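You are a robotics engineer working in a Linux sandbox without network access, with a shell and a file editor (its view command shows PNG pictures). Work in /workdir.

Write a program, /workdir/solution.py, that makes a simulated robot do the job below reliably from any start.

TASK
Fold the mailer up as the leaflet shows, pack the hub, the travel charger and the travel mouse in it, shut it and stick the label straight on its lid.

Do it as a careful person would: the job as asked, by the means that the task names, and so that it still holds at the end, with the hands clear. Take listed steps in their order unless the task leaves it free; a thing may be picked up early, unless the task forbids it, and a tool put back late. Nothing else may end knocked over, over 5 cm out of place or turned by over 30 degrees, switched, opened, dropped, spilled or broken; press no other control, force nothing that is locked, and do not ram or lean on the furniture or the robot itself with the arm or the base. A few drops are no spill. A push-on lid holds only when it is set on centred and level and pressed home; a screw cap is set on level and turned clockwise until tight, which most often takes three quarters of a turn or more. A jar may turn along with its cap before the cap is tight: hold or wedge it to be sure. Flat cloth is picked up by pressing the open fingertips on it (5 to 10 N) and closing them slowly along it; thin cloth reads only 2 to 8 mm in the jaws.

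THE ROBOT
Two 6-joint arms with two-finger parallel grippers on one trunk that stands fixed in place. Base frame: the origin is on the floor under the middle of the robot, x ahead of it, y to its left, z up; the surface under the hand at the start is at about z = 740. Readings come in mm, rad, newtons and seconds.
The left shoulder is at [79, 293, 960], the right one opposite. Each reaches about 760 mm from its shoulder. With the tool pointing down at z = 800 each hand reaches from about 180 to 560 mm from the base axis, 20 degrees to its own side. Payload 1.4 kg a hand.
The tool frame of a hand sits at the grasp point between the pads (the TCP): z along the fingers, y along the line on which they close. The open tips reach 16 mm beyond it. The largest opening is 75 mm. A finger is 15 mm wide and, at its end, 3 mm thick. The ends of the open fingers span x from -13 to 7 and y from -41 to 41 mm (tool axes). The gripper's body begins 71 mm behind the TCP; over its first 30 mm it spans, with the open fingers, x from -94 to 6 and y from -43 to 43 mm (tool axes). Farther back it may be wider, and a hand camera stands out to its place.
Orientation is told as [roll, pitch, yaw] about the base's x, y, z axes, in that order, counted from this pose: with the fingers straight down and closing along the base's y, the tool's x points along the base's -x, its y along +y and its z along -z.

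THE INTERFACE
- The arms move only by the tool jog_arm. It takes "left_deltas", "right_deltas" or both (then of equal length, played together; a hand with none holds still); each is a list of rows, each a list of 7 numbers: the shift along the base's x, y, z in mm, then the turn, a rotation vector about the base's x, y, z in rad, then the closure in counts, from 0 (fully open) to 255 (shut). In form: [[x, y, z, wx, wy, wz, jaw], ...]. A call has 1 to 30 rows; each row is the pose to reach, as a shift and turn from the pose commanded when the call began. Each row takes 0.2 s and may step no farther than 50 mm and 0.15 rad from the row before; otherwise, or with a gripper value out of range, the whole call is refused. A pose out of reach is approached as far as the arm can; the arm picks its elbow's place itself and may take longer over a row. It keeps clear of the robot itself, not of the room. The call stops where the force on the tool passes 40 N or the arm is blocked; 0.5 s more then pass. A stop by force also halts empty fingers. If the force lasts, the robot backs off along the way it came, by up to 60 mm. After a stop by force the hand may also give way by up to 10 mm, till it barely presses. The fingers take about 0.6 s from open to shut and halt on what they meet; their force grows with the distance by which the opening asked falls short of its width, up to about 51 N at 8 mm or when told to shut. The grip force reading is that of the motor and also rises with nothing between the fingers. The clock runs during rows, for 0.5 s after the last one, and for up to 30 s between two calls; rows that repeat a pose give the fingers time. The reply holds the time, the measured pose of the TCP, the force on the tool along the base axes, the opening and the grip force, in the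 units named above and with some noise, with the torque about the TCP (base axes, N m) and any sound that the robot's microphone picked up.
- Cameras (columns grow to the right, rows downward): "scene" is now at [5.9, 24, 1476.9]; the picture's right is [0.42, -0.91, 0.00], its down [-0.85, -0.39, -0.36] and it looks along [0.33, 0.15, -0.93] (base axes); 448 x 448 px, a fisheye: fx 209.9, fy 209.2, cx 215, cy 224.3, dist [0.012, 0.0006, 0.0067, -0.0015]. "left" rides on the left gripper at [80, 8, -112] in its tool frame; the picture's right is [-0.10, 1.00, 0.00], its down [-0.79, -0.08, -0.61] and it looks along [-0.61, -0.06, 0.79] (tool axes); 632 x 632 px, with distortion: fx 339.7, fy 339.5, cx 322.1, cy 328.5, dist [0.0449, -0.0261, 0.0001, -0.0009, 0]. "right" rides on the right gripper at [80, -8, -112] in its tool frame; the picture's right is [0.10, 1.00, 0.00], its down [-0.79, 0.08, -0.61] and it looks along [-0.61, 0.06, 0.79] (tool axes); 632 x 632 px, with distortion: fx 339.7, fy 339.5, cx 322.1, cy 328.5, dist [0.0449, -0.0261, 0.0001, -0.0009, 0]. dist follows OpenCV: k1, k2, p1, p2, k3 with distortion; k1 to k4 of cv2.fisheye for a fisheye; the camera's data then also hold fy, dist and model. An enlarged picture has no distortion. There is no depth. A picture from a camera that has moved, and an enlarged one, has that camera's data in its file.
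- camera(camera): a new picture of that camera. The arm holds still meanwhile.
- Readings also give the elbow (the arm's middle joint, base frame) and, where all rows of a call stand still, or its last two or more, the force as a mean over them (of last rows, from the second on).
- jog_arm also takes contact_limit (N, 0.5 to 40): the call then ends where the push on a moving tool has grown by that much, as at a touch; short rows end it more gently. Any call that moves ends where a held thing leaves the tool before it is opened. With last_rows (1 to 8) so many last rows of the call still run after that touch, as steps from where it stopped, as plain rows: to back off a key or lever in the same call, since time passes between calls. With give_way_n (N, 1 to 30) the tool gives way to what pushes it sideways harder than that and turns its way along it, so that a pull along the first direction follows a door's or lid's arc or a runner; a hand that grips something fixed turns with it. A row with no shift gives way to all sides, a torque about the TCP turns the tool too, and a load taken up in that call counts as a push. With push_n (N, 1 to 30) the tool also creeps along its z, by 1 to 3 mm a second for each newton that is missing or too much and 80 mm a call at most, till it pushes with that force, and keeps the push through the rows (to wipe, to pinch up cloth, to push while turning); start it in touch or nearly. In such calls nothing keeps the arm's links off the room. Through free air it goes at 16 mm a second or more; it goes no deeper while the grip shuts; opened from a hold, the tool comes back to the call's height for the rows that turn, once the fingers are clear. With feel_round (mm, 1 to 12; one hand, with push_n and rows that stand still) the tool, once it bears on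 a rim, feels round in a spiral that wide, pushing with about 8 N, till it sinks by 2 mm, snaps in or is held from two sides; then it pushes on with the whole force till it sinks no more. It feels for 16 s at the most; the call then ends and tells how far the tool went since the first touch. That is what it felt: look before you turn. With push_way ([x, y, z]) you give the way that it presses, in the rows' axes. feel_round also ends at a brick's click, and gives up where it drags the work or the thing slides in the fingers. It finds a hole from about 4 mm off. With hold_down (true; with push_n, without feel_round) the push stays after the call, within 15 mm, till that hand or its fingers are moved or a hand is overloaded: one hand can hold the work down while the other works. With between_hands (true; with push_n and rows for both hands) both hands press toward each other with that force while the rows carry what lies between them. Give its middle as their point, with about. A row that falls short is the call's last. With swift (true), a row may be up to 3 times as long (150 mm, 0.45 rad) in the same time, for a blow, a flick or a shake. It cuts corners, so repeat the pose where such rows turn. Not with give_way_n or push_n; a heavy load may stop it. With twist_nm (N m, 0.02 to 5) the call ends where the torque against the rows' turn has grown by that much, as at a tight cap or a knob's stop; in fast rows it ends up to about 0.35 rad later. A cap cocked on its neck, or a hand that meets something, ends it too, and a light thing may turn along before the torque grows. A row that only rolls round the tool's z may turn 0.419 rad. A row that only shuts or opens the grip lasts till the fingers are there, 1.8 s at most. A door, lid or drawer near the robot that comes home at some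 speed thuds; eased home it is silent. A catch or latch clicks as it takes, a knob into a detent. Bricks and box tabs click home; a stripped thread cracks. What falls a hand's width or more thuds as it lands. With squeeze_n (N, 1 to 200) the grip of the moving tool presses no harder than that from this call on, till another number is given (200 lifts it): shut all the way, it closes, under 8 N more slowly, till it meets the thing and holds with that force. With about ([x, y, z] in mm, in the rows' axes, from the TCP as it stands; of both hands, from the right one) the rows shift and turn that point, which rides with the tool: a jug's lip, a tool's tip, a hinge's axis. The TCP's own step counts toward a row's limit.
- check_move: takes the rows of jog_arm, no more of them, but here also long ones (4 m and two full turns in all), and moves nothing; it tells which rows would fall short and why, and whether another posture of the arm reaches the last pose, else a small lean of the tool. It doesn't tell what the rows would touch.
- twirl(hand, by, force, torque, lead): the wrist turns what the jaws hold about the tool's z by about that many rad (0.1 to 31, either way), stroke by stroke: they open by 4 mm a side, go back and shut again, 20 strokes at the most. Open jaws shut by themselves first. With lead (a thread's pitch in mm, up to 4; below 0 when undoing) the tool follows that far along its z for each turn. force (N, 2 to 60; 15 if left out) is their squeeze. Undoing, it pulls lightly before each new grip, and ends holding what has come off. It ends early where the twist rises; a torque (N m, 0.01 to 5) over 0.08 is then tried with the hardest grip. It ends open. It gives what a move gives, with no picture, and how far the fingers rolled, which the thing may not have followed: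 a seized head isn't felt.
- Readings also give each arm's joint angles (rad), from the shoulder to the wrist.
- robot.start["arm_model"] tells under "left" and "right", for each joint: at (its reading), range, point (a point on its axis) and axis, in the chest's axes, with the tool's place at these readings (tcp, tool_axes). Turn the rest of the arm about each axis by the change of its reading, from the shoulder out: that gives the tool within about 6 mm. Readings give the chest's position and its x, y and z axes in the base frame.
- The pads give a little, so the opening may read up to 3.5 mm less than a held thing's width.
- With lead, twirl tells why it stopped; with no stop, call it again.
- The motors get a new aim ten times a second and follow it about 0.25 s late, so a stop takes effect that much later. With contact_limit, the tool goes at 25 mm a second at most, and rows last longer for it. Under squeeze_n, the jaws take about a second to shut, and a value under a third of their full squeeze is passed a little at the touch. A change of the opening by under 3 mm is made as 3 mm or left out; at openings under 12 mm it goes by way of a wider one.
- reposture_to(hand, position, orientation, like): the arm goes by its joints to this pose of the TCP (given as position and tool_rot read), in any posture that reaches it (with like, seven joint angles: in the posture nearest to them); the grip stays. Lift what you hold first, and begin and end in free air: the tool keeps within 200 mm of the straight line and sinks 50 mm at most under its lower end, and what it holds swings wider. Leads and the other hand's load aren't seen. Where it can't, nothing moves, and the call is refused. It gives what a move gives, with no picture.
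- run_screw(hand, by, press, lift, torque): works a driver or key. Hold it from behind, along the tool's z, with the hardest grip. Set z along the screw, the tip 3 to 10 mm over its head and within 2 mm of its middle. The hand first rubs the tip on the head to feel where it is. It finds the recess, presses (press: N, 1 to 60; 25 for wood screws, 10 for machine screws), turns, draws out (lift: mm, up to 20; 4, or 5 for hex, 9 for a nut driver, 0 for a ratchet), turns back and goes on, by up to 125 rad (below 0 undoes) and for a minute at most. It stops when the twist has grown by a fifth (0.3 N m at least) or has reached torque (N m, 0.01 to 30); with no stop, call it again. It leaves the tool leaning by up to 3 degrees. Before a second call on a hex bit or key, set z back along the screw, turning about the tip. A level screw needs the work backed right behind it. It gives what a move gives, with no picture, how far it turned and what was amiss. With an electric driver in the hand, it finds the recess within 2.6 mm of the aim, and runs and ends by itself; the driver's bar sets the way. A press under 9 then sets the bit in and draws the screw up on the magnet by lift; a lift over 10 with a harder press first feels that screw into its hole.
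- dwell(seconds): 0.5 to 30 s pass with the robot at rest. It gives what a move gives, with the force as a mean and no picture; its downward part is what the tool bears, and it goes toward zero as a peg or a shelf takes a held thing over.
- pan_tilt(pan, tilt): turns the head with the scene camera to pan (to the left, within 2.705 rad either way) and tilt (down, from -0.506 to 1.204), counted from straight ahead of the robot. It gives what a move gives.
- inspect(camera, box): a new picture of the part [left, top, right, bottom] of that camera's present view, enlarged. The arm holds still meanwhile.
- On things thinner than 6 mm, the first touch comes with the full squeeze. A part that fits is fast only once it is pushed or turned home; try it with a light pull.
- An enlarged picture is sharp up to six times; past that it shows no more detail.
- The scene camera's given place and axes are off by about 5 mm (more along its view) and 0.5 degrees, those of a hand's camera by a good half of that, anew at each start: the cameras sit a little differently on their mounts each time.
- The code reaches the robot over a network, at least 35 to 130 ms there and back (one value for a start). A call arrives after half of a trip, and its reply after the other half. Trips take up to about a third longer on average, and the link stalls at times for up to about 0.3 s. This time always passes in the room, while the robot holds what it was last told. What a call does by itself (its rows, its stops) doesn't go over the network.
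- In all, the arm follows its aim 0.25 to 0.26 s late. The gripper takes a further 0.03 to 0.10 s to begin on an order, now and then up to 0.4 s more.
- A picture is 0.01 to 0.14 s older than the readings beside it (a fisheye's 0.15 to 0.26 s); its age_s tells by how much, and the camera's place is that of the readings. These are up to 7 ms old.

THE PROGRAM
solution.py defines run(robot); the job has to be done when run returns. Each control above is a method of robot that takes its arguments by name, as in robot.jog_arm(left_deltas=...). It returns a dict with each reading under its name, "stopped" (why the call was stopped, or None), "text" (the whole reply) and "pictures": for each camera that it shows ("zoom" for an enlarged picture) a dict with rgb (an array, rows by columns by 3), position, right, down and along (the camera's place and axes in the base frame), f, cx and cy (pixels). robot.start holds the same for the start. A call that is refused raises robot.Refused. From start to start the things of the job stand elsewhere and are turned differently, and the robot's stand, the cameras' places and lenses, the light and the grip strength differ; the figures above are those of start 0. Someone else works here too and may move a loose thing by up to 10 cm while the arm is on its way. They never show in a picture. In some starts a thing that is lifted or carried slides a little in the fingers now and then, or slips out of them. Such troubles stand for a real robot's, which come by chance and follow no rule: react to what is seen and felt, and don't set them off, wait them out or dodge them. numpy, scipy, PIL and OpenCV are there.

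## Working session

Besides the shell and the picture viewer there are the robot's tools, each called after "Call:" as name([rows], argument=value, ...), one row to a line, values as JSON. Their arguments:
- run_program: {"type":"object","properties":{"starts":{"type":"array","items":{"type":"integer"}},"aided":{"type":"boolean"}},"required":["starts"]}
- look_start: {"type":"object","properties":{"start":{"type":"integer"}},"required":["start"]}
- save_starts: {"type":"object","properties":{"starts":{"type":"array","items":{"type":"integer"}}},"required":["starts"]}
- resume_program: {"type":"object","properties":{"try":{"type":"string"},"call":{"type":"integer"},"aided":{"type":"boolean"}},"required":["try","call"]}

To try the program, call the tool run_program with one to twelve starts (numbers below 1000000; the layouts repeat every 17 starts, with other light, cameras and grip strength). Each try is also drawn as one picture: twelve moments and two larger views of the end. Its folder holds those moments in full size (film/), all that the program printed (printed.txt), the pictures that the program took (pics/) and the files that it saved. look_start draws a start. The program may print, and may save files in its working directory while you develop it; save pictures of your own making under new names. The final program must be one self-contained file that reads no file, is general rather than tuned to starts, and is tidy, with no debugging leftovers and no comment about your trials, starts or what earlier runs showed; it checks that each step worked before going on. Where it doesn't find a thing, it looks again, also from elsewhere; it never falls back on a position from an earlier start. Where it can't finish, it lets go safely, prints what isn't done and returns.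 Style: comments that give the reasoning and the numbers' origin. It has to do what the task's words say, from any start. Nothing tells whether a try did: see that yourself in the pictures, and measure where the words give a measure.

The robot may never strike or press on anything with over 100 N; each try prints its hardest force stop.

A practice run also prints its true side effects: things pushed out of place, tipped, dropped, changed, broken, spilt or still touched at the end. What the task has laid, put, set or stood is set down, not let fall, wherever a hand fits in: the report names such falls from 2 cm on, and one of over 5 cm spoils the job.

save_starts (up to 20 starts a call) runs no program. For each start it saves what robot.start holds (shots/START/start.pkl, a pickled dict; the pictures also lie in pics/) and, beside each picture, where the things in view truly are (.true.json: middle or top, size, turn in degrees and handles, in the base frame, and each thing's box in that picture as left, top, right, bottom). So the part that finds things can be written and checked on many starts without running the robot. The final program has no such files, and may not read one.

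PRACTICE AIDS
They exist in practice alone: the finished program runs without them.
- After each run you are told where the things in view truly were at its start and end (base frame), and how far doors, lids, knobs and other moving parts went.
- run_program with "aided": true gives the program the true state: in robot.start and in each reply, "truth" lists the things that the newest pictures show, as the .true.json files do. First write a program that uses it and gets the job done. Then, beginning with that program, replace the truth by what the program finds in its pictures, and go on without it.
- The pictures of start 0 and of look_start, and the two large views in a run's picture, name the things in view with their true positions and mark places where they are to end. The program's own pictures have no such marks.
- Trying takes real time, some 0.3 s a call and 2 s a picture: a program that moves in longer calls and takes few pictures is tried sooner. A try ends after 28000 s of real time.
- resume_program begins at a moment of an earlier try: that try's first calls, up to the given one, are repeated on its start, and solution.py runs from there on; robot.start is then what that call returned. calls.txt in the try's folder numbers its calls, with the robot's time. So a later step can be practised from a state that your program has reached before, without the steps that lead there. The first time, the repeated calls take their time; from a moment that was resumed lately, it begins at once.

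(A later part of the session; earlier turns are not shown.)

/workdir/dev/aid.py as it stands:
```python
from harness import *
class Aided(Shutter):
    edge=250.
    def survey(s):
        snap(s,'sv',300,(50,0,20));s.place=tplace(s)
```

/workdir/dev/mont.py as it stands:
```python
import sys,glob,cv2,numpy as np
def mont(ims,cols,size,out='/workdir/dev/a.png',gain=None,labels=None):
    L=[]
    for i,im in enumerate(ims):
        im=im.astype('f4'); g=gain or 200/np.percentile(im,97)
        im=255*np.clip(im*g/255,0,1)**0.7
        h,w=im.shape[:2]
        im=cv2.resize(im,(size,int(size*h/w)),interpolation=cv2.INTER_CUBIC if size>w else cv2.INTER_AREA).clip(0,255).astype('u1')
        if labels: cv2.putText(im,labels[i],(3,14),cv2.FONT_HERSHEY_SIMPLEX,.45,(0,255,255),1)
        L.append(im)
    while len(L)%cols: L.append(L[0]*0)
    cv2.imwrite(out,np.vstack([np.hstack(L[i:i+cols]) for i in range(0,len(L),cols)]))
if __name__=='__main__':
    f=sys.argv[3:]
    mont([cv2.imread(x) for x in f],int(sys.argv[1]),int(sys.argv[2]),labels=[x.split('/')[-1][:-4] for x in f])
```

```bash
cd /workdir && cat src/d_blank.py src/e_job.py
```

```text
# ---------------------------------------------------------------- the flat blank as a gauge
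# The blank's outline is large, flat and known, so a picture of it tells where the camera was.

CELL = 4.0                          # the table is mapped in cells of this size, over the arms' reach
MAP_X, MAP_Y = np.arange(120, 800, CELL), np.arange(-680, 600, CELL)
# Logarithms of red/blue and red/green of the brown card, over those of the grey table.
CARD_TINT = np.array([0.52, 0.20])
# The corner of each open fingertip that is topmost in the hand camera's picture.
FINGER_ENDS = np.array([[5.5, -39.7, -0.3], [5.5, 39.7, -0.3]])


def grid(xs, ys, z):
    x, y = np.meshgrid(xs, ys, indexing="ij")
    return np.stack([x, y, np.full(x.shape, z)], -1)


def tints(logs):
    return np.stack([logs[..., 0] - logs[..., 2], logs[..., 0] - logs[..., 1]], -1)


def spot_blank(picture):
    """(x, y, heading) of the blank to a cell and a few degrees, and how much of it was seen."""
    tint = tints(picture.sample(picture.logs(), grid(MAP_X, MAP_Y, TABLE_Z)))
    middle = tint[(MAP_X > 320) & (MAP_X < 680)][:, abs(MAP_Y + 50) < 450].reshape(-1, 2)
    tint -= np.nanpercentile(middle, 35, axis=0)
    card = (np.linalg.norm((tint - CARD_TINT) / [0.28, 0.10], axis=-1) < 1).astype(np.float32)
    reach = int(310 / CELL)
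    card = cv2.copyMakeBorder(card, reach, reach, reach, reach, cv2.BORDER_CONSTANT)
    best = (0.0, None)
    for heading in range(-180, 180, 3):
        corners = OUTLINE @ about(UP, heading)[:2, :2].T / CELL + reach
        shape = cv2.fillPoly(np.zeros((2 * reach + 1,) * 2, np.float32), [corners[:, ::-1].round().astype(np.int32)], 1)
        # Card just outside the outline counts against a place.
        score = cv2.matchTemplate(card, (2 * shape - cv2.dilate(shape, np.ones((9, 9)))) / shape.sum(), cv2.TM_CCORR)
        i, j = np.unravel_index(score.argmax(), score.shape)
        if score[i, j] > best[0]:
            best = (score[i, j], np.array([MAP_X[i], MAP_Y[j], heading]))
    return best[1], best[0]


def find_outline(picture, logs, camera, reach):
    """Outline points of the blank, the pixels within reach where brown turns to grey, and the normals."""
    points, normals = edge_points(OUTLINE, 6.0)
    # Of a cut edge that faces the camera it is the lower rim that borders on the table.
    points[:, 2] = np.where(np.sum((camera[:3, 3] - points) * normals, 1) > 0, 0, CARD)
    at = picture.pixels(points, camera)
    along = picture.pixels(points + np.cross(UP, normals), camera) - at
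    across = unit(np.c_[-along[:, 1], along[:, 0]])
    steps = np.arange(-reach - 4, reach + 4.1, 0.5)
    lines = np.moveaxis(at[:, None] + across[:, None] * steps[:, None], -1, 0)[::-1]
    brown = map_coordinates(logs[..., 0] - logs[..., 2], lines, order=1, cval=np.nan)
    light = map_coordinates(logs[..., 1], lines, order=1)
    kernel = -np.arange(-8, 9) * np.exp(-np.arange(-8, 9) ** 2 / 12.5)
    drop = np.nan_to_num(sliding_window_view(brown, 17, 1) @ (kernel / kernel[:8].sum()))
    drop[light[:, 16:] < light[:, :-16] - 0.35] = 0         # that is the edge of a dark finger
    rows, top = np.arange(len(at)), drop.argmax(1).clip(1, drop.shape[1] - 2)
    before, peak, after = (drop[rows, top + k] for k in (-1, 0, 1))
    fine = 0.5 * (before - after) / (before - 2 * peak + after - 1e-9)
    good = (peak > 0.15) & (abs(fine) <= 0.6) & (before > 0) & (after > 0)
    # In the logarithms a blurred edge lies 0.3 pixels inside the card.
    found = at + across * (steps[top + 8] + fine / 2 + 0.3)[:, None]
    return points[good], found[good], across[good]


def fit_outline(picture, camera_for, spread, reaches):
    """Fit the numbers that camera_for turns into the camera's pose in the blank's frame.

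    Returns them with the covariance of that pose, or None if the outline wasn't found."""
    logs, spread = picture.logs(), np.asarray(spread, float)
    numbers = np.zeros(len(spread))
    for reach in reaches:
        points, found, across = find_outline(picture, logs, camera_for(numbers), reach)
        if len(points) < 70:                                # of some 250
            return None

        def misses(camera):
            return np.sum((picture.pixels(points, camera) - found) * across, 1)
        numbers = least_squares(lambda x: np.r_[misses(camera_for(x)), x / spread * reach ** 2 / 200], numbers,
                                loss="cauchy", f_scale=reach / 5, x_scale=spread, ftol=1e-4).x
    camera = camera_for(numbers)
    if np.median(abs(misses(camera))) > 0.6:
        return None
    slopes = np.array([(misses(camera @ nudge(step)) - misses(camera)) / 1e-4 for step in 1e-4 * np.eye(6)])
    return numbers, np.linalg.inv(slopes @ slopes.T) * 0.5 ** 2


def finger_end(picture, near):
    """The pixel at the top of the dark fingertip near the given one; None against a dark ground."""
    zoom, half = 4, 16
    left, top = int(near[0]) - half, int(near[1]) - half
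    patch = picture.rgb[top:top + 2 * half + 8, left:left + 2 * half].mean(-1)
    patch = cv2.resize(patch, None, fx=zoom, fy=zoom, interpolation=cv2.INTER_CUBIC)
    dark, light = np.percentile(patch[-8 * zoom:], 10), np.percentile(patch, 60)
    if light < 1.6 * dark:
        return None
    _, blobs, stats, _ = cv2.connectedComponentsWithStats((patch < (dark + light) / 2).astype(np.uint8))
    finger = 1 + stats[1:, cv2.CC_STAT_AREA].argmax()
    row = stats[finger, cv2.CC_STAT_TOP]
    columns = np.nonzero(blobs[row:row + 3 * zoom] == finger)[1]
    return np.array([left + (columns.mean() + 0.5) / zoom, top + row / zoom]) - 0.5 if row else None


def sight_blank(arm, picture, blank):
    """Learn about an arm's errors from its camera's picture of the blank, which lies at a known pose."""
    ends = [finger_end(picture, near) for near in picture.pixels(FINGER_ENDS, arm.camera_seat())]
    if all(end is not None for end in ends):
        arm.finger_ends.append(ends)
    guess = invert(blank) @ picture.frame
    # At first the camera may be off by 8 degrees, which is 48 pixels.
    reaches = (50, 40, 30, 20, 10, 5, 3, 3) if len(arm.sightings) < 3 else (20, 10, 5, 3, 3)
    fit = fit_outline(picture, lambda x: guess @ nudge(x), [10, 10, 10, 0.08, 0.08, 0.08], reaches)
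    if fit is None:
        return False
    # The model of the arm is itself good to 0.3 mm and a thousandth of a rad.
    weights = np.linalg.cholesky(np.linalg.inv(fit[1] + np.diag([0.3] * 3 + [0.001] * 3) ** 2)).T
    arm.sightings.append((arm.joints - arm.slack, invert(blank @ guess @ nudge(fit[0])), weights))

    def misses(errors):
        seat, out = arm.camera_seat(errors), [(errors - USUAL) / SPREAD]
        for joints, into_camera, weight in arm.sightings:
            off = into_camera @ arm.tip_at(joints, errors) @ seat
            out.append(weight @ np.r_[off[:3, 3], off[2, 1], off[0, 2], off[1, 0]])
        if arm.finger_ends:
            out.append((picture.pixels(FINGER_ENDS, seat) - np.median(arm.finger_ends, 0)).ravel() / 0.3)
        return np.concatenate(out)
    arm.errors = least_squares(misses, arm.errors, loss="soft_l1", f_scale=2, x_scale=SPREAD, ftol=1e-3).x
    return True


# ---------------------------------------------------------------- the job

# (yaw, lean, toward) of the right hand for its pictures of the blank; the left one mirrors them.
# They span the postures in which the hands then work.
GAUGE_VIEWS = [(20, 10, 40), (-45, 20, 40), (-20, 35, 90), (45, 40, 80), (95, 30, 100), (135, 15, 60),
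               (80, 30, 10), (10, 35, 0)]


def mirrored(side, yaw, lean=0.0, toward=0.0):
    """Axes given for the right hand, for the hand of either side."""
    return hand(-side * yaw, lean, -side * toward)


class Bench(Rig):
    """Finding the blank and gauging the arms by it."""

    def __init__(self, robot):
        super().__init__(robot)
        self.place = None               # x, y and heading of the mailer

    @property
    def box(self):
        return on_table(*self.place)

    def park(self, *arms):
        self.play({arm: arm.swing(PARKED, FULL_OPENING) for arm in arms})

    def overview(self):
        return self.look(grid(MAP_X[[15, -1]], MAP_Y[[15, -5]], TABLE_Z).reshape(-1, 3))

    def look_at_blank(self):
        return self.look(carry(self.box, np.c_[OUTLINE * 1.1, np.zeros(len(OUTLINE))]))

    def gauge_head(self):
        """Find the blank, and correct the head camera's height and tilt so that it lies flat on the table."""
        self.place, seen = spot_blank(self.overview())
        if seen < 0.6:
            return False
        picture = self.look_at_blank()

        def head(x):
            return pose(picture.told[:3, 3] + x[3] * UP, turn([x[4], x[5], 0]) @ picture.told[:3, :3])
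        fit = fit_outline(picture, lambda x: invert(on_table(*(self.place + x[:3]))) @ head(x),
                          [20, 20, 5, 8, 0.01, 0.01], (14, 8, 4, 3, 3))
        if fit is not None:
            self.place, self.head.frame = self.place + fit[0][:3], head(fit[0])
        return fit is not None

    def find_blank(self):
        """Measure where the flat blank lies now, and return how far that is from where it was."""
        before = self.place
        for anew in (False, True, True):
            if anew:
                place, seen = spot_blank(self.overview())
                self.place = place if seen > 0.4 else before
            picture = self.look_at_blank()
            fit = fit_outline(picture, lambda x: invert(on_table(*(self.place + x))) @ picture.frame,
                              [30, 30, 10], (20, 12, 6, 3, 3))
            if fit is not None:
                self.place = self.place + fit[0]
                return np.hypot(np.linalg.norm(self.place[:2] - before[:2]), 3 * wrap(self.place[2] - before[2]))
        raise Stuck("the blank can't be found")

    def gauge_arm(self, arm, views):
        """Show the blank to a hand's camera from several sides."""
        middle = carry(self.box, [50, 0, 0])
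        for view in views:
            axes = mirrored(arm.side, *view)
            # The fingers leave the picture free around 20 degrees off the tool's axis.
            sight = axes @ [-sin(20), 0, cos(20)]
            place = middle - 320 * sight - axes @ arm.camera_seat()[:3, 3]
            place = np.clip(place, [230, -300, TABLE_Z + 130], [520, 300, TABLE_Z + 220])
            home = np.r_[arm.points[0, :2] + [250, -arm.side * 150], place[2]]
            for share in (0, 0.25, 0.5, 0.75):
                joints = arm.posture(pose(place + share * (home - place), axes))
                if joints is not None:
                    plan = arm.swing(joints, FULL_OPENING)
                    self.play({arm: plan + plan[-1:] * 3})
                    sight_blank(arm, self.look_from(arm), self.box)
                    break
```

```bash
cd /workdir && cat src/f_fold.py src/g_shut.py solution.py
```

```text
def folded(panel, point, folds, flat="floor"):
    """Where the folds put a point of the flat blank while one panel stays on the table."""
    frames = panel_frames(np.eye(4), folds)
    return carry(invert(frames[flat]) @ frames[panel], point)


def hook(edge, way, tilt, depth, lean, opening):
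    """The step that puts the outer fingertip a depth past the edge of a panel which stands at a tilt."""
    slant = min(lean, 90 - tilt)        # the pad bears on the edge, or the tip on the face
    return edge - depth * (way * sin(slant) + UP * cos(slant)), lean, opening


def across(way, tilt, force):
    """A force square to a tilted panel, folding it further."""
    return force * (UP * cos(tilt) - way * sin(tilt))


# Where a fingertip may press to drag the blank: on small panels far from its middle.
DRAG_POINTS = np.array([(x, side * y, CARD) for side in SIDES for x, y in [
    (30, 185), (-30, 185), (30, 130), (-30, 130), (-85, 122), (-85, 40), (0, 60), (85, 122), (180, 110), (245, 55),
    (170, 30)]])


class Folder(Bench):
    def spot(self, place, axes, point=(0, 0, 0)):
        """The pose of a hand that has a point of its own at a place; place and axes in the mailer's frame."""
        return self.box @ pose(np.asarray(place, float) - axes @ point, axes)

    def hop(self, targets, height=70.0):
        """Bring hands {arm: (pose, opening)} to poses by way of a height over the table."""
        plans = {}
        for arm, (target, opening) in targets.items():
            ends = [pose([0, 0, max(0, TABLE_Z + height - end[2, 3])]) @ end for end in (arm.aim, target)]
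            plans[arm] = arm.along([*ends, target], 180, opening=[arm.opening, opening, opening])
        self.play(plans)
        self.settle(*targets)

    def hold(self, arm, place, axes, force=16.0, height=70.0):
        target = self.spot([*place, CARD], axes)
        self.hop({arm: (pose(6 * UP) @ target, 0)}, height)
        self.move(arm, [target, target], 30, [(0, 0, 0), -force * UP])

    def unhold(self, *arms):
        self.play({arm: arm.along([arm.tip, pose(30 * UP) @ arm.tip], 80) for arm in arms})

    def drag(self, goal, points):
        """Drag the blank to a place under two fingertips."""
        tracks = np.array([carry(on_table(*place), points) for place in np.linspace(self.place, goal, 6)])
        ways = {}
        for arm in self.arms.values():
            axes = mirrored(arm.side, 30, 20, 50)
            for i in np.argsort(-(arm.side * tracks[..., 1]).min(0)):
                way = [pose(point, axes) for point in tracks[:, i]]
                if tracks[:, i, 0].min() > self.edge + 12 and all(arm.posture(way[k]) is not None for k in (0, 3, 5)):
                    ways[arm] = way
                    break
        self.hop({arm: (pose(6 * UP) @ way[0], 0) for arm, way in ways.items()})
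        self.play({arm: arm.along(way[:1] * 2, 30, [(0, 0, 0), -7 * UP]) for arm, way in ways.items()})
        self.play({arm: arm.along(way[1:], 80, 4 * unit(np.diff(way, axis=0)[:, :3, 3]) - 7 * UP) for arm, way in ways.items()})
        state(self, "dragged", *ways)
        self.unhold(*ways)

    def slide(self, goal, points=DRAG_POINTS):
        for _ in range(8):
            step = np.r_[goal[:2] - self.place[:2], wrap(goal[2] - self.place[2])]
            if np.linalg.norm(step * [1, 1, 3]) < 14:
                return
            self.drag(self.place + step / np.ceil(abs(step[2]) / 50 + 1e-6), points)
            self.survey()

    def deflection(self, arm, way):
        """How far a hand is pressed off its aim, along a direction of the mailer."""
        return (arm.tip - arm.aim)[:3, 3] @ self.box[:3, :3] @ way

    def lead(self, arm, way, axes, steps, speed=70.0, push=(0, 0, 0), **options):
        """Lead the fingertip that is outermost along a way through steps (place, lean against the way, opening)."""
        pad = np.array([0, np.sign(axes[:, 1] @ way) / 2, 0])
        poses = [self.spot(place, about(np.cross(UP, way), lean) @ axes, opening * pad) for place, lean, opening in steps]
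        return self.move(arm, poses, speed, np.asarray(push, float) @ self.box[:3, :3].T, [step[2] for step in steps], **options)

    def stroke(self, arm, steps, speed=100.0, push=(0, 0, 0)):
        """Lead the shut fingers' ends through steps (place, axes)."""
        return self.move(arm, [self.spot(*step) for step in steps], speed, np.asarray(push, float) @ self.box[:3, :3].T, 0)

    def crease_front(self):
        arm, out, y = self.arms[RIGHT], PANELS["front"][2], -40

        def at(reach, back, front, depth=0.0):
            return folded("front", [-FLOOR_X - reach, y, depth], {"back": back, "front": front}, "back")
        down = hand(0, 22, 0)[:, 2]
        self.lead(arm, out, hand(90), [(at(WALL + 12, 0, 0) + 50 * UP, 10, 70), (at(WALL + 7, 0, 0) - 10 * UP, 22, 70)], 120)
        state(self, "under", arm)
        self.lead(arm, out, hand(90), [(at(WALL - max(0, 6 - back / 7), back, 0) + depth * down, 22, opening) for back, depth, opening in
                                 [(0, 10, 70), (6, 15, 60), (20, 15, 50), (35, 16, 40), (50, 20, 30), (66, 22, 20)]], 90)
        self.lead(arm, out, hand(90), [(at(35, 66, 0, CARD / 2), 24, 0)] * 3)
        self.lead(arm, out, hand(90), [(at(35, back, tilt - back, CARD / 2), 90 - tilt, 0) for back, tilt in
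                                 [(50, 72), (33, 82), (16, 95), (0, 110)]], 70, np.outer([1, 2, 3, 4], -UP))
        state(self, "down", arm)
        self.lead(arm, out, hand(90), [(at(reach, 0, front), lean, opening) for reach, front, lean, opening in
                                 [(36, 110, -20, 10), (40, 112, -18, 24), (44, 122, -12, 24), (44, 132, -10, 24), (44, 142, -10, 24)]], 40,
                  [(3, 0, -3), (5, 0, -2.5), (5, 0, -3), (4.5, 0, -4), (4.5, 0, -8)])
        for front, push in [(144, (7, 0, -12)), (147, (9, 0, -18)), (149, (9, 0, -24))]:
            self.lead(arm, out, hand(90), [(at(44, 0, front), -10, 24)], 40, push)
            snap(self, "over");state(self, "over", arm)
            if ang(self, "front wall") > 148: break
        self.rest(9)
        snap(self, "over")
        self.lead(arm, out, hand(90), [(at(42, 5, 110), 5, 40), (at(35, 10, 60), 18, 75), (at(12, 0, 0) + 4 * UP, 20, 75)])
        snap(self, "free")

    def raise_lid(self):
        arm, holder, out, y = self.arms[RIGHT], self.arms[LEFT], PANELS["front"][2], -40
        angles = (10, 25, 40, 55, 68)
        self.lead(arm, out, hand(90), [hook(folded("floor", [-FLOOR_X, y, 0], {"back": back}, "back"), out, back, 14, 20, 75)
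                                 for back in angles], 100, [across(out, back, 1.5) for back in angles])
        self.rest(4)
        state(self, "cranked", arm)

        def wall(back, front, depth=CARD / 2):
            return folded("front", [-FLOOR_X - 35, y, depth], {"back": back, "front": front}, "back")
        self.lead(arm, out, hand(90), [hook(folded("floor", [-FLOOR_X, y, 0], {"back": 30}, "back"), out, 30, 10, 15, 75),
                                 (wall(30, 75, -25), -12, 60)], 100)
        self.lead(arm, out, hand(90), [(wall(30, 74), -14, 0)] * 3)
        state(self, "gripped", arm)
        self.move(holder, [holder.tip, pose(25 * UP) @ holder.tip, self.spot([60, 190, 90], mirrored(LEFT, 60, 25, 90))], 150)
        self.lead(arm, out, hand(90), [(wall(15, 80), -5, 0), (wall(0, 85), 5, 0)], 70, [(0, 0, 0), -3 * UP])
        self.hold(holder, (10, 195), mirrored(LEFT, 60, 38, 90), 22, 30)
        self.lead(arm, out, hand(90), [(wall(0, 85, -15), 5, 30), (wall(0, 85, -15) + 60 * UP, 5, 30)], 120)
        snap(self, "lid up")

    def crease_back(self):
        arm, out = self.arms[RIGHT], PANELS["back"][2]

        def step(back, lid, inboard=20.0):
            below = np.interp(back + lid, [0, 60, 90, 110], [25, 17, 8, 3])
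            return (folded("tuck", [242, inboard - 87.3, -below], {"back": back, "lid": lid}),
                    hand(np.interp(back, [50, 110], [-10, 60]), np.interp(back, [80, 140], [50, 30]), np.interp(back, [20, 70], [68, 90])))
        first = step(14, 0, -22)
        self.stroke(arm, [((0, -130, 150), hand(20, 30, 70)), (first[0] + [-10, -25, 80], first[1]), first, step(14, 0)], 170)
        snap(self, "hooked")
        self.stroke(arm, [step(*angles) for angles in [(30, 3), (45, 8), (60, 12), (75, 15), (90, 16)]], 150)
        snap(self, "b90")
        self.stroke(arm, [step(*angles) for angles in [(107, 17), (124, 18), (139, 18)]], 130, across(out, 140, 1.2))
        self.rest(8)
        snap(self, "over")
        state(self, "over", arm)
        self.stroke(arm, [step(*angles) for angles in [(120, 14), (100, 9), (80, 3), (68, 0), (68, 0, -50)]], 170)
        snap(self, "free")

    def back_grip(self, side, angle):
        return self.spot(folded("back", [FLOOR_X + 41, side * 78, CARD / 2], {"back": angle}),
                         about([0, 1, 0], 90 - angle) @ mirrored(side, -90, 46, 90))

    def grip_back(self, arm):
        """Take the back wall from the hand's own end, and press the mailer on the table by it."""
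        target = self.back_grip(arm.side, 81)
        near = pose(5 * self.box[:3, 0]) @ target
        beside = pose(arm.side * 100 * self.box[:3, 1] + 20 * UP) @ near
        self.move(arm, [pose(40 * UP) @ beside, beside, near], 170, opening=66)
        self.settle(arm)
        self.move(arm, [target] * 4, 80, opening=[36, 0, 0, 0])
        self.move(arm, [self.back_grip(arm.side, 87)], 80, -10 * UP)
        state(self, "back gripped", arm)

    def fold_ear(self, arm, wall):
        side, sign = arm.side, PANELS[wall][2][0]
        ear, axes = (wall + " ear", side), mirrored(side, -70, 33, 60)

        def step(angle, reach=40.0):
            return folded(ear, [sign * (FLOOR_X + 20), side * (EAR_Y + reach), -4], {wall: 86, ear: angle}), axes
        first = step(-35, 45)[0]
        outside = first + [0, side * 35, 0]
        self.stroke(arm, [(outside + 70 * UP, axes), (outside + 5 * UP, axes), (first, axes)], 170)
        angles = np.array([0, 30, 60, 90, 115, 142])
        self.stroke(arm, [step(angle) for angle in angles], 70, 1.8 * np.c_[-sign * cos(angles), -side * sin(angles), 0 * angles])
        self.rest(6)
        state(self, "ear over", arm)
        self.stroke(arm, [step(100), step(55), (step(55)[0] + [0, side * 30, 70], axes)], 150)

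    def right_front(self, arm):
        """Folding an ear leaves the front wall leaning out: push it upright again."""
        side, axes = arm.side, mirrored(arm.side, 0, 25, 60)
        steps = [((-85, side * 70, 100), axes), ((-85, side * 70, 45), axes), ((-56, side * 70, 45), axes)]
        self.stroke(arm, steps, 150, [(0, 0, 0), (0, 0, 0), (2.5, 0, 0)])
        self.rest(3)
        snap(self, "righted");state(self, "", arm)
        self.stroke(arm, steps[1::-1], 100)
        snap(self, "righted")

    def let_go(self, arm, opening=30, away=(0, 0, 55)):
        here = arm.tip
        self.move(arm, [here, here, here, pose(self.box[:3, :3] @ away) @ here], 120, opening=[arm.opening, opening, opening, opening])
        self.move(arm, [self.spot([-45, arm.side * 210, 110], mirrored(arm.side, 0, 25, 90))], 200)

    def side_steps(self, side, angles):
        steps, out = [], PANELS["outer", side][2]
        for outer in angles:
            give = min(outer / 3, 10)
            folds = {("outer", side): outer, ("rim", side): give, ("inner", side): give}
            steps.append((hook(folded(("inner", side), [-12, side * 222.2, 0], folds), out, outer + 2 * give, 18, 30, 0)[0] + 2 * out, -44, 0))
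        return steps

    def raise_side(self, arm, lifted):
        side, holder = arm.side, self.arms[-arm.side]
        out, held, axes = PANELS["outer", side][2], holder.aim, hand(0, 20)
        self.lead(arm, -out, axes, [((-12, side * 246, 100), -44, 0), ((-12, side * 246, 20), -44, 0)], 170)
        self.move(holder, [lifted], 60)
        snap(self, 'lifted')
        self.lead(arm, -out, axes, [((-12, side * 240, 5), -44, 0), ((-12, side * 212, 6), -44, 0)] + self.side_steps(side, [20]), 80)
        self.move(holder, [held, held], 60, [(0, 0, 0), -10 * UP])
        self.lead(arm, -out, axes, self.side_steps(side, [35, 50, 65, 80]), 100)
        snap(self, "raised")

    def roll_side(self, arm):
        side, axes = arm.side, hand(0, 25)
        out = PANELS["outer", side][2]

        def face(tilt):
            folds = {("outer", side): 90, ("rim", side): tilt / 2 - 45, ("inner", side): tilt / 2 - 45}
            return folded(("inner", side), [-8, side * 207, -1], folds)
        steps = [(120, 44, 40), (140, 43, 60), (160, 40, 60), (185, 30, 56), (210, 14, 48), (228, 0, 40), (238, -12, 38)]
        self.lead(arm, -out, axes, [(face(tilt), -lean, opening) for tilt, lean, opening in steps], 80,
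                  [across(out, tilt, 2.5) * [1, tilt < 180, 1] for tilt, _, _ in steps])
        snap(self, "roll", hands=[side]);state(self, "", arm)

    def latch_side(self, arm):
        side, axes = arm.side, hand(0, 25)
        out = PANELS["outer", side][2]

        def pinch(y, z, lean, tight):
            return (-8, side * y, z), lean, (104.6 - y) * cos(lean) + (58 - z) * sin(lean) - tight
        heard = self.lead(arm, -out, axes, [pinch(75, 25, 24, 0)], 70)
        heard += self.lead(arm, -out, axes, [pinch(85, 31, 22, 1)] + [pinch(95, 34, 18, 2)] * 2, 25)
        snap(self, "squeezed", hands=[side]);state(self, "", arm);fine(self, arm.name)
        heard += self.lead(arm, -out, axes, [pinch(95, 28, 33, 2)] * 2, 40, -6 * UP)
        snap(self, "down", hands=[side]);state(self, "", arm);fine(self, arm.name)
        heard += self.lead(arm, -out, axes, [pinch(82, 29, 30, -6)] * 2 + [((-8, side * 78, 45), 0, 45), ((-8, side * 82, 58), -45, 48)], 100)
        heard += self.lead(arm, -out, axes, [((-8, side * 85, 51), -45, 48)], 30, -7 * UP)
        snap(self, "pressed", hands=[side]);state(self, "", arm);fine(self, arm.name)
        self.lead(arm, -out, axes, [((-8, side * 95, 85), -40, 48)], 120)
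        return heard.count("click")

    def front_grip(self, side):
        return self.spot([-FLOOR_X, side * 62, 38], mirrored(side, 90, 30, 90))

    def grip_front(self, arm):
        """Take the front wall near the hand's own end, and press the mailer on the table by it."""
        target = self.front_grip(arm.side)
        self.hop({arm: (pose(35 * UP) @ target, 36)}, 90)
        self.move(arm, [target] * 4, 80, opening=[36, 0, 0, 0])
        self.move(arm, [target], 80, -10 * UP)
        state(self, "front gripped", arm)


def on_lid(panel, point, lid=0.0, fold=0.0):
    """Where a point of the lid, or of a flap folded on it, is when the tray stands."""
    return folded(panel, point, {panel: fold, "back": 90, "lid": lid})


def square_to(tilt, force):
    """A force on the outer face of a panel that leans forward from upright by a tilt."""
    return -force * np.array([cos(tilt), 0, sin(tilt)])


class Shutter(Folder):
    def both(self, steps, speed=100.0):
        """Lead both hands through steps(side): a list of (pose, push, opening)."""
        plans = {}
        for side, arm in self.arms.items():
            poses, pushes, openings = zip(*steps(side))
            plans[arm] = arm.along(poses, speed, np.array(pushes, float) @ self.box[:3, :3].T, openings)
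        return self.play(plans)

    def crease_tuck(self, arm):
        side = arm.side

        def grip(tuck, lid, aside=0.0):
            return self.spot(on_lid("tuck", [260, side * (60 + aside), CARD / 2], lid, tuck),
                             about([0, 1, 0], -lid - tuck) @ mirrored(side, -90, 70, 90))
        self.move(arm, [grip(0, 5, 90), grip(0, 5)], 170, opening=60)
        self.move(arm, [grip(0, 5)] * 4, 80, opening=[30, 0, 0, 0])
        snap(self, "gripped");state(self, "", arm)
        self.move(arm, [grip(tuck, 0) for tuck in (20, 45, 70, 95, 115)], 150, 1.5 * self.box[:3, 0])
        self.rest(5)
        snap(self, "tuck");state(self, "", arm)
        self.move(arm, [grip(90, 3), grip(65, 5), grip(65, 5), grip(65, 5), grip(65, 5, 90)], 170, opening=[0, 0, 24, 24, 24])
        snap(self, "free")

    def fold_wing(self, arm):
        side = arm.side
        axes = mirrored(side, -60, 48, 72)

        def step(angle, reach=38.0):
            return on_lid(("wing", side), [168, side * (WING_Y + reach), -4], 3 + 9 * cos(angle) * (angle >= 0), angle), axes
        first = step(-35, 42)[0]
        self.stroke(arm, [(first + [0, side * 45, 10], axes), (first, axes)], 170)
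        angles = np.array([0, 30, 60, 90, 115, 142])
        self.stroke(arm, [step(angle) for angle in angles], 70, 2.4 * np.c_[-cos(angles), -side * sin(angles), 0 * angles])
        self.rest(7)
        snap(self, "wing");state(self, "", arm)
        self.stroke(arm, [step(100), step(70), (step(70)[0] + [-10, side * 50, 10], axes)], 150)
        snap(self, "free")

    def tuck_in(self):
        def step(side, lid, tuck, lift=0.0, aside=0.0):
            if side == LEFT:
                place, axes, push = on_lid("lid", [158, 25, -3], lid), mirrored(LEFT, 0, 55, 98), square_to(lid, lid / 12)
            else:
                place, axes, push = on_lid("tuck", [256, -12, -2], lid, tuck), hand(80, 42, 58), square_to(lid + tuck, (tuck - 65) / 10)
            return self.spot(place + [lift * (side == LEFT), side * aside, lift], axes), push * (lift == 0), 0
        self.both(lambda side: [step(side, 5, 65, 35, 130), step(side, 5, 65, 20)], 170)
        self.settle(*self.arms.values())
        snap(self, "above")
        self.both(lambda side: [step(side, *angles) for angles in [(8, 75), (18, 90), (35, 90), (48, 95)]], 60)
        snap(self, "wings");state(self, "", *self.arms.values())
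        self.both(lambda side: [step(side, *angles) for angles in [(55, 103), (58, 112)]], 50)
        snap(self, "bent");state(self, "", *self.arms.values())
        self.both(lambda side: [step(side, *angles) for angles in [(65, 110), (71, 106)]], 30)
        snap(self, "in");state(self, "", *self.arms.values())
        arm = self.arms[RIGHT]
        self.stroke(arm, [((-75, -15, 90), hand(80, 42, 58)), ((-60, -15, 125), hand(80, 42, 70)), (on_lid("lid", [205, -10, -12], 68), hand(80, 42, 80))], 120)
        self.stroke(arm, [(on_lid("lid", [205, -10, -1], lid), hand(80, 42, 80)) for lid in (75, 85, 90)], 40, np.outer([2, 4, 9], -UP))
        self.rest(8)
        snap(self, "home");state(self, "", *self.arms.values())
        self.unhold(*self.arms.values())
        snap(self, "free")
import sys;sys.path.insert(0,'/workdir/dev')
from aid import *
@safe
def run(robot):
    j,fresh=begin(robot,Aided);L,R=j.arms[LEFT],j.arms[RIGHT]
    j.grip_front(L);j.crease_tuck(R);j.fold_wing(R);j.let_go(L);j.survey();ck(j,'tuck');j.let_go(R,0,(0,-30,0));j.grip_front(R);j.fold_wing(L);j.let_go(R);j.survey();ck(j,'wings');j.tuck_in();j.rest(10);j.survey();ck(j,'shut')
```

```bash
cd /workdir && cat dev/harness.py dev/aid.py dev/dry.py dev/model.py dev/rch.py dev/t13.py dev/show.sh dev/lay.py
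```

```text
"""dev only: loads src/*.py, adds checkpoints + logging"""
import glob,os,pickle,time,sys
for f in sorted(glob.glob('/workdir/src/*.py')): exec(compile(open(f).read(),f,'exec'))
np.set_printoptions(precision=1,suppress=True,linewidth=200)
SH={'front wall':'F','back wall':'B','lid':'lid','tuck flap':'tuck','left front ear':'LFe','right front ear':'RFe','left back ear':'LBe','right back ear':'RBe','left outer wall':'Lo','left wall top':'Lt','left inner wall':'Li','right outer wall':'Ro','right wall top':'Rt','right inner wall':'Ri','left lid wing':'Lw','right lid wing':'Rw'}
def log(*a):
    with open('log.txt','a') as f: print(*a,file=f)
class Counted:
    def __init__(s,r,n): s._r=r;s.n=n;s.Refused=r.Refused;s.start=r.start;s.truth=r.start.get('truth');s.t=r.start.get('t');s.calls=[]
    def __getattr__(s,k):
        def f(**kw):
            r=getattr(s._r,k)(**kw);s.n+=1;s.truth=r.get('truth',s.truth);s.t=r.get('t',s.t)
            for l in r['text'].split('\n'):
                if 'so far' not in l and ('sound' in l or 'heard' in l or 'stop' in l or 'short' in l): log('   #',s.n,l)
            return r
        return f
def truth(job):
    o=[]
    for t in job.robot.truth or []:
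        n=t['name']
        if n=='mailer': o.insert(0,'box %d,%d,%d'%tuple(t['centre'])+f" h{wrap(t['yaw']+90):.0f}"+(f" TILT {t['tilt']}" if t['tilt'] else ''))
        elif 'now' in t and n[7:] in SH and abs(t['now'])>.9: o.append(f"{SH[n[7:]]}={t['now']:.0f}")
    if not any(x.startswith('B=') for x in o):
        for t in job.robot.truth or []:
            if t['name'].endswith('back ear') and job.place is not None:
                a=np.array(t['axis'])*(1 if 'left' in t['name'] else -1)@job.box[:3,:3];o.append(f'B~{np.degrees(np.arctan2(a[2],a[0])):.0f}');break
    if not any(x.startswith('F=') for x in o):
        for t in job.robot.truth or []:
            if t['name'].endswith('front ear') and job.place is not None:
                a=np.array(t['axis'])*(1 if 'left' in t['name'] else -1)@job.box[:3,:3];o.append(f'F~{np.degrees(np.arctan2(-a[2],a[0])):.0f}');break
    return ' '.join(o[:1]+sorted(o[1:]))
def state(job,tag,*arms):
    o=f'[{job.robot.n}] {tag}: '+truth(job)
    for a in arms:
        B=invert(job.box)
        o+=f' | {a.name[0]} off {(B@a.tip)[:3,3]-(B@a.aim)[:3,3]} F {a.force.round().astype(int)} g{a.gap}'
    log(o)
def snap(job,tag,w=230,c=(20,0,20),hands=()):
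    p=job.look(carry(job.box,np.array(c)+[[0,w,0],[0,-w,0]]));keep(job,p,tag);tr=list(job.robot.truth or [])
    for s in hands:
        keep(job,job.look_from(job.arms[s]),tag+'_'+job.arms[s].name[0]);tr+=[t for t in job.robot.truth or [] if t['name'] not in [x['name'] for x in tr]]
    job.robot.truth=tr
    state(job,tag);return p
def keep(job,p,tag):
    os.makedirs('snaps',exist_ok=True);n=f'snaps/{job.robot.n:04d}_{tag}'
    cv2.imwrite(n+'.png',p.rgb[...,::-1])
    pickle.dump(dict(data={k:v for k,v in p.data.items() if k!='rgb'},frame=p.frame,truth=job.robot.truth,place=job.place,folds=dict(getattr(job,'folds',{})),arms={s:dict(joints=a.joints,slack=a.slack,errors=a.errors,gap=a.gap,goal=a.goal) for s,a in job.arms.items()}),open(n+'.pkl','wb'))
def ck(job,tag):
    job.rest();r=job.robot;job.robot=None
    os.makedirs('/workdir/ck',exist_ok=True)
    key='%s_%s_%s'%(job.reply['t'],job.reply['left_position'],job.reply['right_position'])
    pickle.dump((job,r.n),open(f'/workdir/ck/{os.path.basename(os.getcwd())}_{r.n}_t{job.reply["t"]}.pkl','wb'));job.robot=r
    log('CHECKPOINT',tag,os.path.basename(os.getcwd()),r.n)
JOB=[]
def begin(robot,cls):
    r=begin_(robot,cls);JOB[:]=[r[0]];return r
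def begin_(robot,cls):
    if robot.start.get('t',1)==0: return cls(Counted(robot,0)),True
    st=os.path.basename(os.getcwd()).split('_')[1]
    c=sorted(glob.glob(f'/workdir/ck/*_{st}_*.pkl'),key=lambda f:(abs(float(f.split('_t')[-1][:-4])-robot.start['t']),-os.path.getmtime(f)))
    job,n=pickle.load(open(c[0],'rb'));job.__class__=cls;job.robot=Counted(robot,n);log('RESUMED',c[0],robot.start['t']);job.note(robot.start)
    return job,False

def tipzoom(job,a,tag,pt=(0,0,0),w=50):
    p=Picture(job.robot.start['pictures'][a.name]) if a.name in job.robot.start.get('pictures',{}) else Picture(pickle.load(open('/workdir/shots/0/start.pkl','rb'))['pictures'][a.name])
    u,v=p.pixels(pt,a.camera_seat())
    keep(job,Picture(job.robot.inspect(camera=a.name,box=[int(u-w),int(v-w),int(u+w),int(v+w)])['pictures']['zoom'],a.tip@a.camera_seat()),tag)

def ang(job,name):
    for t in job.robot.truth or []:
        if t['name']=='mailer '+name: return t['now']
    return float('nan')
def tplace(job):
    for t in job.robot.truth or []:
        if t['name']=='mailer': return np.array([*t['centre'][:2],wrap(t['yaw']+90)])+getattr(job,'off',np.array([4,-5.4,-.4]))

def safe(f):
    def run(robot):
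        try: f(robot)
        except Exception as e:
            import traceback
            log('EXC',repr(e),[(os.path.basename(x.filename)[:3],x.lineno) for x in traceback.extract_tb(e.__traceback__)][1:])
            if JOB: snap(JOB[0],'exc',hands=SIDES);state(JOB[0],'exc',*JOB[0].arms.values());log([(invert(JOB[0].box)@a.tip)[:3,3] for a in JOB[0].arms.values()])
    return run

def zoomat(job,a,tag,pt,w=50):
    """zoom of a hand camera at a point of the mailer's frame"""
    p=Picture(pickle.load(open('/workdir/shots/1/start.pkl','rb'))['pictures'][a.name],a.tip@a.camera_seat())
    u,v=np.clip(p.pixels(carry(job.box,pt)),w,632-w)
    keep(job,Picture(job.robot.inspect(camera=a.name,box=[int(u-w),int(v-w),int(u+w),int(v+w)])['pictures']['zoom'],p.frame),tag)
def fine(job,side='left'):
    a=[ang(job,side+n) for n in(' outer wall',' wall top',' inner wall')];c=np.cumsum(a)
    log('   fine',a,'tab y %.1f z %.1f'%(FLOOR_Y+[57,7,58]@cos(c),1.4+[57,7,58]@sin(c)))
from harness import *
class Aided(Shutter):
    edge=250.
    def survey(s):
        snap(s,'sv',300,(50,0,20));s.place=tplace(s)
"""kinematic dry run of the job code with clearance checks"""
import harness
from model import *
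def links(side,q):
    p=ARMS[side].chain(q)[1]
    return np.array([*np.linspace(p[2],p[3],7),(p[3]+p[4])/2,p[4]]),np.array([36]*6+[42,40,42.])
def arm_gap(qs,gaps):
    C={s:np.vstack([v[::3] for v in clouds(s,ARMS[s].tip_at(qs[s]),gaps[s]).values()]) for s in SIDES};S={s:links(s,qs[s]) for s in SIDES}
    T={s:cKDTree(C[s]) for s in SIDES}
    d=[T[1].query(C[-1])[0].min()]+[(T[-s].query(S[s][0])[0]-S[s][1]).min() for s in SIDES]
    d.append((np.linalg.norm(S[1][0][:,None]-S[-1][0],axis=-1)-S[1][1][:,None]-S[-1][1]).min())
    return min(d)
def make(cls):
    class Dry(cls):
        edge=250.
        def __init__(s,place,folds={}):
            class R: start=START;n=0;truth=[]
            cls.__init__(s,R());s.place=np.array(place,float);s.folds=dict(folds);s.steps=[]
            for a in s.arms.values(): a.joints=a.goal=a.posture(pose([330,a.side*200,900],hand()))
        def play(s,plans,**o):
            for i in range(max(map(len,plans.values()))):
                for a,p in plans.items(): a.goal,a.push,a.opening=p[min(i,len(p)-1)];a.joints=a.goal;a.gap=a.opening
                s.steps.append(({k:a.goal for k,a in s.arms.items()},{k:a.opening for k,a in s.arms.items()},s.box,dict(s.folds)))
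            return 'click'
        def settle(s,*a):pass
        def rest(s,*a):pass
        def survey(s,*a,**k):pass
        def deflection(s,*a): return 10.
        def report(s,tag,skip=(),lim=3):
            m={}
            def put(k,v,i):
                if v<m.get(k,(1e9,))[0]: m[k]=(v,i)
            last={}
            for i,(qs,gaps,box,folds) in enumerate(s.steps):
                put('ARMS',arm_gap(qs,gaps)-40,i);fr=panel_frames(box,folds)
                for k in SIDES:
                    if last.get(k) is qs[k]: continue
                    last[k]=qs[k];t='L' if k>0 else 'R'
                    mm=np.minimum(qs[k]-ARMS[k].low,ARMS[k].high-qs[k]);put(f'{t}j{mm.argmin()+1}',np.degrees(mm.min())-8,i)
                    w=ARMS[k].chain(qs[k])[1];put(t+'reach',515-np.linalg.norm(w[3]-w[1])-20,i)
                    p=np.vstack(list(clouds(k,ARMS[k].tip_at(qs[k]),gaps[k]).values()))
                    put(t+'PLATE',np.maximum(p[:,0]-158,np.maximum(p[:,2]-855,790-p[:,2])).min()-25,i)
                    put(t+'/table',p[:,2].min()-TABLE_Z,i)
                    for n,F in fr.items():
                        if n not in skip and carry(F,np.r_[PANELS[n][3].mean(0),0])[2]>TABLE_Z+3:
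                            d,_,d2,_=pdist(F,n,p);put(f'{t}/{pname(n)}',d.min() if d.min()>-1.2 else d2[d<0].min(),i)
            add={'ARMS':40,'PLATE':25,'reach':20}
            print(tag,f'({len(s.steps)} steps):',' '.join(f"{k}={v+add.get(k.lstrip('LR'),8 if k[1]=='j' else 0):.0f}@{i}" for k,(v,i) in m.items() if v<lim));s.old=s.steps;s.steps=[]
        def pic(s,i,folds=None,**kw):
            qs,gaps,box,f=s.old[i];return draw(box,{**f,**(folds or {})},{k:(ARMS[k].tip_at(qs[k]),gaps[k]) for k in SIDES},text=str(i),**kw)
    return Dry
harness.state=lambda *a:None
harness.snap=lambda *a,**k:None
harness.fine=lambda *a:None
"""design-time geometry: hand shape, clearances, drawings"""
import sys;sys.path.insert(0,'/workdir/dev')
from harness import *
from scipy.spatial import ConvexHull,cKDTree
import functools
def boxv(x0,x1,y0,y1,z0,z1): return np.array([[x,y,z] for x in(x0,x1) for y in(y0,y1) for z in(z0,z1)],float)
def cyl(c,r,z0,z1): return np.array([[c[0]+r*cos(a),c[1]+r*sin(a),z] for a in range(0,360,30) for z in(z0,z1)])
SECT=[(0,-5,3),(-26,-30,9.5),(-47,-52,19),(-66,-93,24),(-82,-93,24)]
def finger(s):
    return [np.array([[x,s*y,z] for z,x0,t in (a,b) for x in(x0,6) for y in(0,t)],float) for a,b in zip(SECT,SECT[1:])]
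def body(side):
    return {'rail':boxv(-82,-3,-43,43,-102,-82),'motor':cyl((-44,0),30,-165,-100),'plug':boxv(-92,-70,-12,12,-135,-108),'cam':boxv(72,102,8*side-12,8*side+12,-154,-124),
            'stalk':np.r_[boxv(-20,-19,-4,4,-135,-125),boxv(75,76,8*side-4,8*side+4,-144,-134)],'j6':cyl((-44,0),34,-235,-165)}
def surf(v,d):
    h=ConvexHull(v);o=[v]
    for t in h.simplices:
        a,b,c=v[t];n=int(max(np.linalg.norm(b-a),np.linalg.norm(c-a),np.linalg.norm(c-b))/d)+1
        i,k=np.mgrid[:n+1,:n+1];m=i+k<=n;o.append(a+np.outer(i[m],b-a)/n+np.outer(k[m],c-a)/n)
    p=np.vstack(o);return p[np.unique((p/(d*.7)).round(),axis=0,return_index=True)[1]]
FP={s:np.vstack([surf(v,d) for v,d in zip(finger(s),(1.5,2.5,3,4))]) for s in(1,-1)}
BP={s:{k:surf(v,5) for k,v in body(s).items()} for s in(1,-1)}
def pieces(side,P,gap):
    return [carry(P,v+[0,s*gap/2,0]) for s in(1,-1) for v in finger(s)]+[carry(P,v) for v in body(side).values()]
def clouds(side,P,gap):
    return {**{'f+' if s>0 else 'f-':carry(P,FP[s]+[0,s*gap/2,0]) for s in(1,-1)},**{k:carry(P,v) for k,v in BP[side].items()}}
def pname(n): return n if isinstance(n,str) else ('L' if n[1]>0 else 'R')+n[0].replace('front ','F').replace('back ','B')
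def pdist(F,name,pts):
    c=PANELS[name][3];q=carry(invert(F),pts);e=unit(np.roll(c,-1,0)-c);n=np.c_[e[:,1],-e[:,0]]
    d2=(q[:,:2]@n.T-(c*n).sum(1)).max(1);dz=abs(q[:,2]-CARD/2)-CARD/2
    return np.where((d2>0)&(dz>0),np.hypot(d2,dz),np.maximum(d2,dz)),q,d2,dz
START=pickle.load(open('/workdir/shots/1/start.pkl','rb'));ARMS={s:Arm(START,s) for s in SIDES}
def clear(box,folds,hands,edge=None,lim=6):
    """hands {side:(P,gap)} -> text of near things"""
    fr=panel_frames(box,folds);o=[];C={s:clouds(s,*h) for s,h in hands.items()}
    for s,cl in C.items():
        t='L' if s>0 else 'R';q=ARMS[s].posture(hands[s][0])
        if q is None:o.append(t+':NOREACH')
        else:
            m=np.minimum(q-ARMS[s].low,ARMS[s].high-q)
            if m.min()<.15:o.append(f'{t}:j{m.argmin()+1} {m.min():.2f}')
        for k,p in cl.items():
            for n,F in fr.items():
                d,qq,d2,dz=pdist(F,n,p)
                if d.min()<lim:
                    i=d.argmin()
                    if d[i]<-1.2: o.append(f'{t}{k}/{pname(n)} CUT{-d2[d<0].min():.0f}')
                    else:o.append(f'{t}{k}/{pname(n)} {d[i]:.0f}')
            d=p[:,2]-TABLE_Z if edge is None else np.maximum(p[:,2]-TABLE_Z,edge-p[:,0])
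            if d.min()<lim:o.append(f'{t}{k}/table {d.min():.0f}')
            d=np.maximum(p[:,0]-158,np.maximum(p[:,2]-855,790-p[:,2]))
            if d.min()<20:o.append(f'{t}{k}/PLATE {d.min():.0f}')
    if len(C)==2:
        best=min((cKDTree(a).query(b)[0].min(),k,m) for k,a in C[1].items() for m,b in C[-1].items())
        if best[0]<25:o.append(f'HANDS {best[1]}/{best[2]} {best[0]:.0f}')
    return '; '.join(o)
def prism(F,n):
    c=PANELS[n][3];return carry(F,np.r_[np.c_[c,0*c[:,0]],np.c_[c,0*c[:,0]+CARD]])
def draw(box,folds,hands,az=0,el=30,size=380,span=420,c=(0,0,50),edge=None,text=''):
    """z-buffered orthographic view looking along bearing az, down by el"""
    al=np.array([cos(az)*cos(el),sin(az)*cos(el),-sin(el)]);r=np.array([sin(az),-cos(az),0]);dn=np.cross(al,r)
    M=np.array([r,dn,al]);c=carry(box,c);k=size/span
    im=np.full((size,size,3),235,np.uint8);zb=np.full((size,size),1e9);ids=np.zeros((size,size),int)
    objs=[(prism(F,n),(90,150,200)) for n,F in panel_frames(box,folds).items()]+[(v,(170,110,90) if s>0 else (100,100,190)) for s,h in hands.items() for v in pieces(s,*h)]
    objs+=[(boxv(edge or 195,900,-600,600,735,740),(200,200,200))]+([(boxv(100,155,-450,450,795,850),(90,90,90))] if edge else [])
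    Y,X=np.mgrid[:size,:size];li=unit(-al+.5*r-.7*dn)
    for oi,(v,col) in enumerate(objs):
        h=ConvexHull(v);q=(v-c)@M.T*k+[size/2,size/2,0]
        for t,eq in zip(h.simplices,h.equations):
            n=M@eq[:3]
            if n[2]>-1e-3:continue
            m=np.zeros((size,size),np.uint8);cv2.fillConvexPoly(m,(q[t,:2]*16).round().astype(np.int32),1,shift=4);m=m>0
            z=np.clip(q[t[0],2]-(n[0]*(X[m]-q[t[0],0])+n[1]*(Y[m]-q[t[0],1]))/n[2],q[t,2].min(),q[t,2].max());w=z<zb[m];yy,xx=Y[m][w],X[m][w]
            zb[yy,xx]=z[w];im[yy,xx]=np.array(col)*(.75+.3*max(-.5,eq[:3]@li));ids[yy,xx]=oi+1
    e=(ids!=np.roll(ids,1,0))|(ids!=np.roll(ids,1,1));im[e]=im[e]*.5
    cv2.putText(im,text,(3,13),0,.45,(0,0,0));return im
def sheet(ims,cols,f='/workdir/dev/a.png'):
    ims=list(ims)+[ims[0]*0]*(-len(ims)%cols);cv2.imwrite(f,np.vstack([np.hstack(ims[i:i+cols]) for i in range(0,len(ims),cols)]))
def loadsnap(f):
    d=pickle.load(open(f[:-4]+'.pkl','rb'));d['data']['rgb']=cv2.imread(f[:-4]+'.png')[...,::-1].copy();d['pic']=Picture(d['data'],d['frame'])
    d['hands']={s:(ARMS[s].tip_at(a['joints']-a['slack'],a['errors']),a['gap']) for s,a in d['arms'].items()};return d
def overlay(d,folds={},box=None):
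    p=d['pic'];im=p.rgb[...,::-1].astype('f4');im=(im*200/np.percentile(im,97)).clip(0,255).astype('u1').copy()
    for s,h in d['hands'].items():
        for v in pieces(s,*h): cv2.polylines(im,[cv2.convexHull((p.pixels(v)*16).astype(np.int32))],True,(0,255,255),1,cv2.LINE_AA,4)
    for n,F in panel_frames(on_table(*d['place']) if box is None else box,folds).items():
        c=PANELS[n][3];cv2.polylines(im,[(p.pixels(carry(F,np.c_[c,0*c[:,0]+CARD]))*16).astype(np.int32)],True,(255,0,0),1,cv2.LINE_AA,4)
    return im
from dry import *
def marg(side,p,ax):
    q=ARMS[side].posture(pose(p,ax))
    if q is None: return '  --  '
    m=np.degrees(np.minimum(q-ARMS[side].low,ARMS[side].high-q));return f'j{m.argmin()+1}:{m.min():3.0f}'
from dry import *
TRAY={'front':90,'back':90,'lid':3,**{(e,s):90 for e in('front ear','back ear','outer','rim','inner') for s in SIDES}}
D=make(Shutter);j=D((353,-12,0),TRAY);L,R=j.arms[1],j.arms[-1]
j.let_go(L);j.let_go(R);j.steps=[]
W=lambda w:{('wing',s):w for s in SIDES}
j.grip_front(L);j.crease_tuck(R);j.report('tuck',lim=9)
j.folds['tuck']=64
j.fold_wing(R);j.report('wing',lim=9);j.folds['wing',-1]=85
j.let_go(L);j.grip_front(R);j.fold_wing(L);j.let_go(R);j.report('wing',lim=9)
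j.folds.update(W(90))
j.tuck_in();j.report('in',lim=9)
#!/bin/bash
# show.sh [cols size [glob [run]]]: log + montage of snaps of the newest run; Q=1 hides tray angles
cd /workdir; r=${4:-$(ls -d runs/* | tail -1)}; echo $r; cat $r/log.txt | if [ -n "$Q" ]; then sed -E 's/ ([LR][FB]e|[LR][iot])=[-0-9]+//g'; else cat; fi | tr -s ' '; python3 dev/mont.py ${1:-4} ${2:-380} $r/snaps/${3:-*}.png; date
import sys;sys.path.insert(0,'/workdir/dev')
from harness import *
import json
def layout(s):
    T={}
    for k in (s%17,s%17+17):
        for f in glob.glob(f'/workdir/shots/{k}/pics/*.true.json'):
            for t in json.load(open(f))['things']:
                if k==s or t['name'] not in T: T[t['name']]=t
    return T
if __name__=='__main__':
    ims=[]
    for s in range(17):
        T=layout(s);im=np.full((250,400,3),230,np.uint8)
        def px(p): return np.c_[(550-p[:,1])/3,(850-p[:,0])/3].round().astype(np.int32)
        def rect(c,sz,yaw,col): cv2.fillPoly(im,[px(np.array(rectangle(-sz[0]/2,sz[0]/2,-sz[1]/2,sz[1]/2))@about(UP,yaw)[:2,:2].T+c[:2])],col)
        for x in range(200,800,100): cv2.line(im,(0,(850-x)//3),(400,(850-x)//3),(200,200,200) if x!=400 else (150,150,150))
        for y in range(-600,600,100): cv2.line(im,((550-y)//3,0),((550-y)//3,250),(200,200,200) if y else (150,150,150))
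        m=T['mailer'];cv2.fillPoly(im,[px(OUTLINE@about(UP,m['yaw']+90)[:2,:2].T+m['centre'][:2])],(90,150,200))
        l=T['label'];f=np.array(l['centre'][:2])+37*np.array([cos(l['yaw']+90),sin(l['yaw']+90)]);rect(f,(120,118),l['yaw'],(30,30,30))
        for n,c in [('hub',(120,120,120)),('travel mouse',(160,60,20)),('travel charger',(0,200,0)),('label',(255,255,255)),('orange clip caddy',(0,100,255))]:
            if n in T: rect(np.array(T[n]['centre']),T[n]['size'],T[n]['yaw'],c)
        cv2.putText(im,str(s),(3,20),0,.7,(0,0,0));im[0]=0;im[:,0]=0;ims.append(im)
        print(s,f.round(),[n for n in T if not n.startswith('mailer') and n not in('hub','travel mouse','travel charger','label')],T.get('orange clip caddy',{}).get('centre'))
    ims+=[ims[0]*0]*3
    cv2.imwrite('/workdir/dev/a.png',np.vstack([np.hstack(ims[i:i+4]) for i in range(0,20,4)]))
```

```bash
cd /workdir && ls runs | tail -5; ls runs/062_start1/snaps runs/061_start1/snaps | grep png; python3 dev/mont.py 3 420 runs/061_start1/snaps/*sv*.png runs/062_start1/snaps/*.png
```

```text
058_start1
059_start1
060_start1
061_start1
062_start1
0228_squeezed.png
0229_squeezed_r.png
0231_down.png
0232_down_r.png
0235_pressed.png
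0236_pressed_r.png
0240_sv.png
0245_behind.png
0248_tuck.png
0252_free.png
0253_sv.png
0257_edges.png
0259_w30.png
0262_w120.png
0264_free.png
0265_sv.png
0271_astride.png
0274_carried.png
0276_free.png
0277_sv.png
0279_exc.png
0280_exc_l.png
0281_exc_r.png
```

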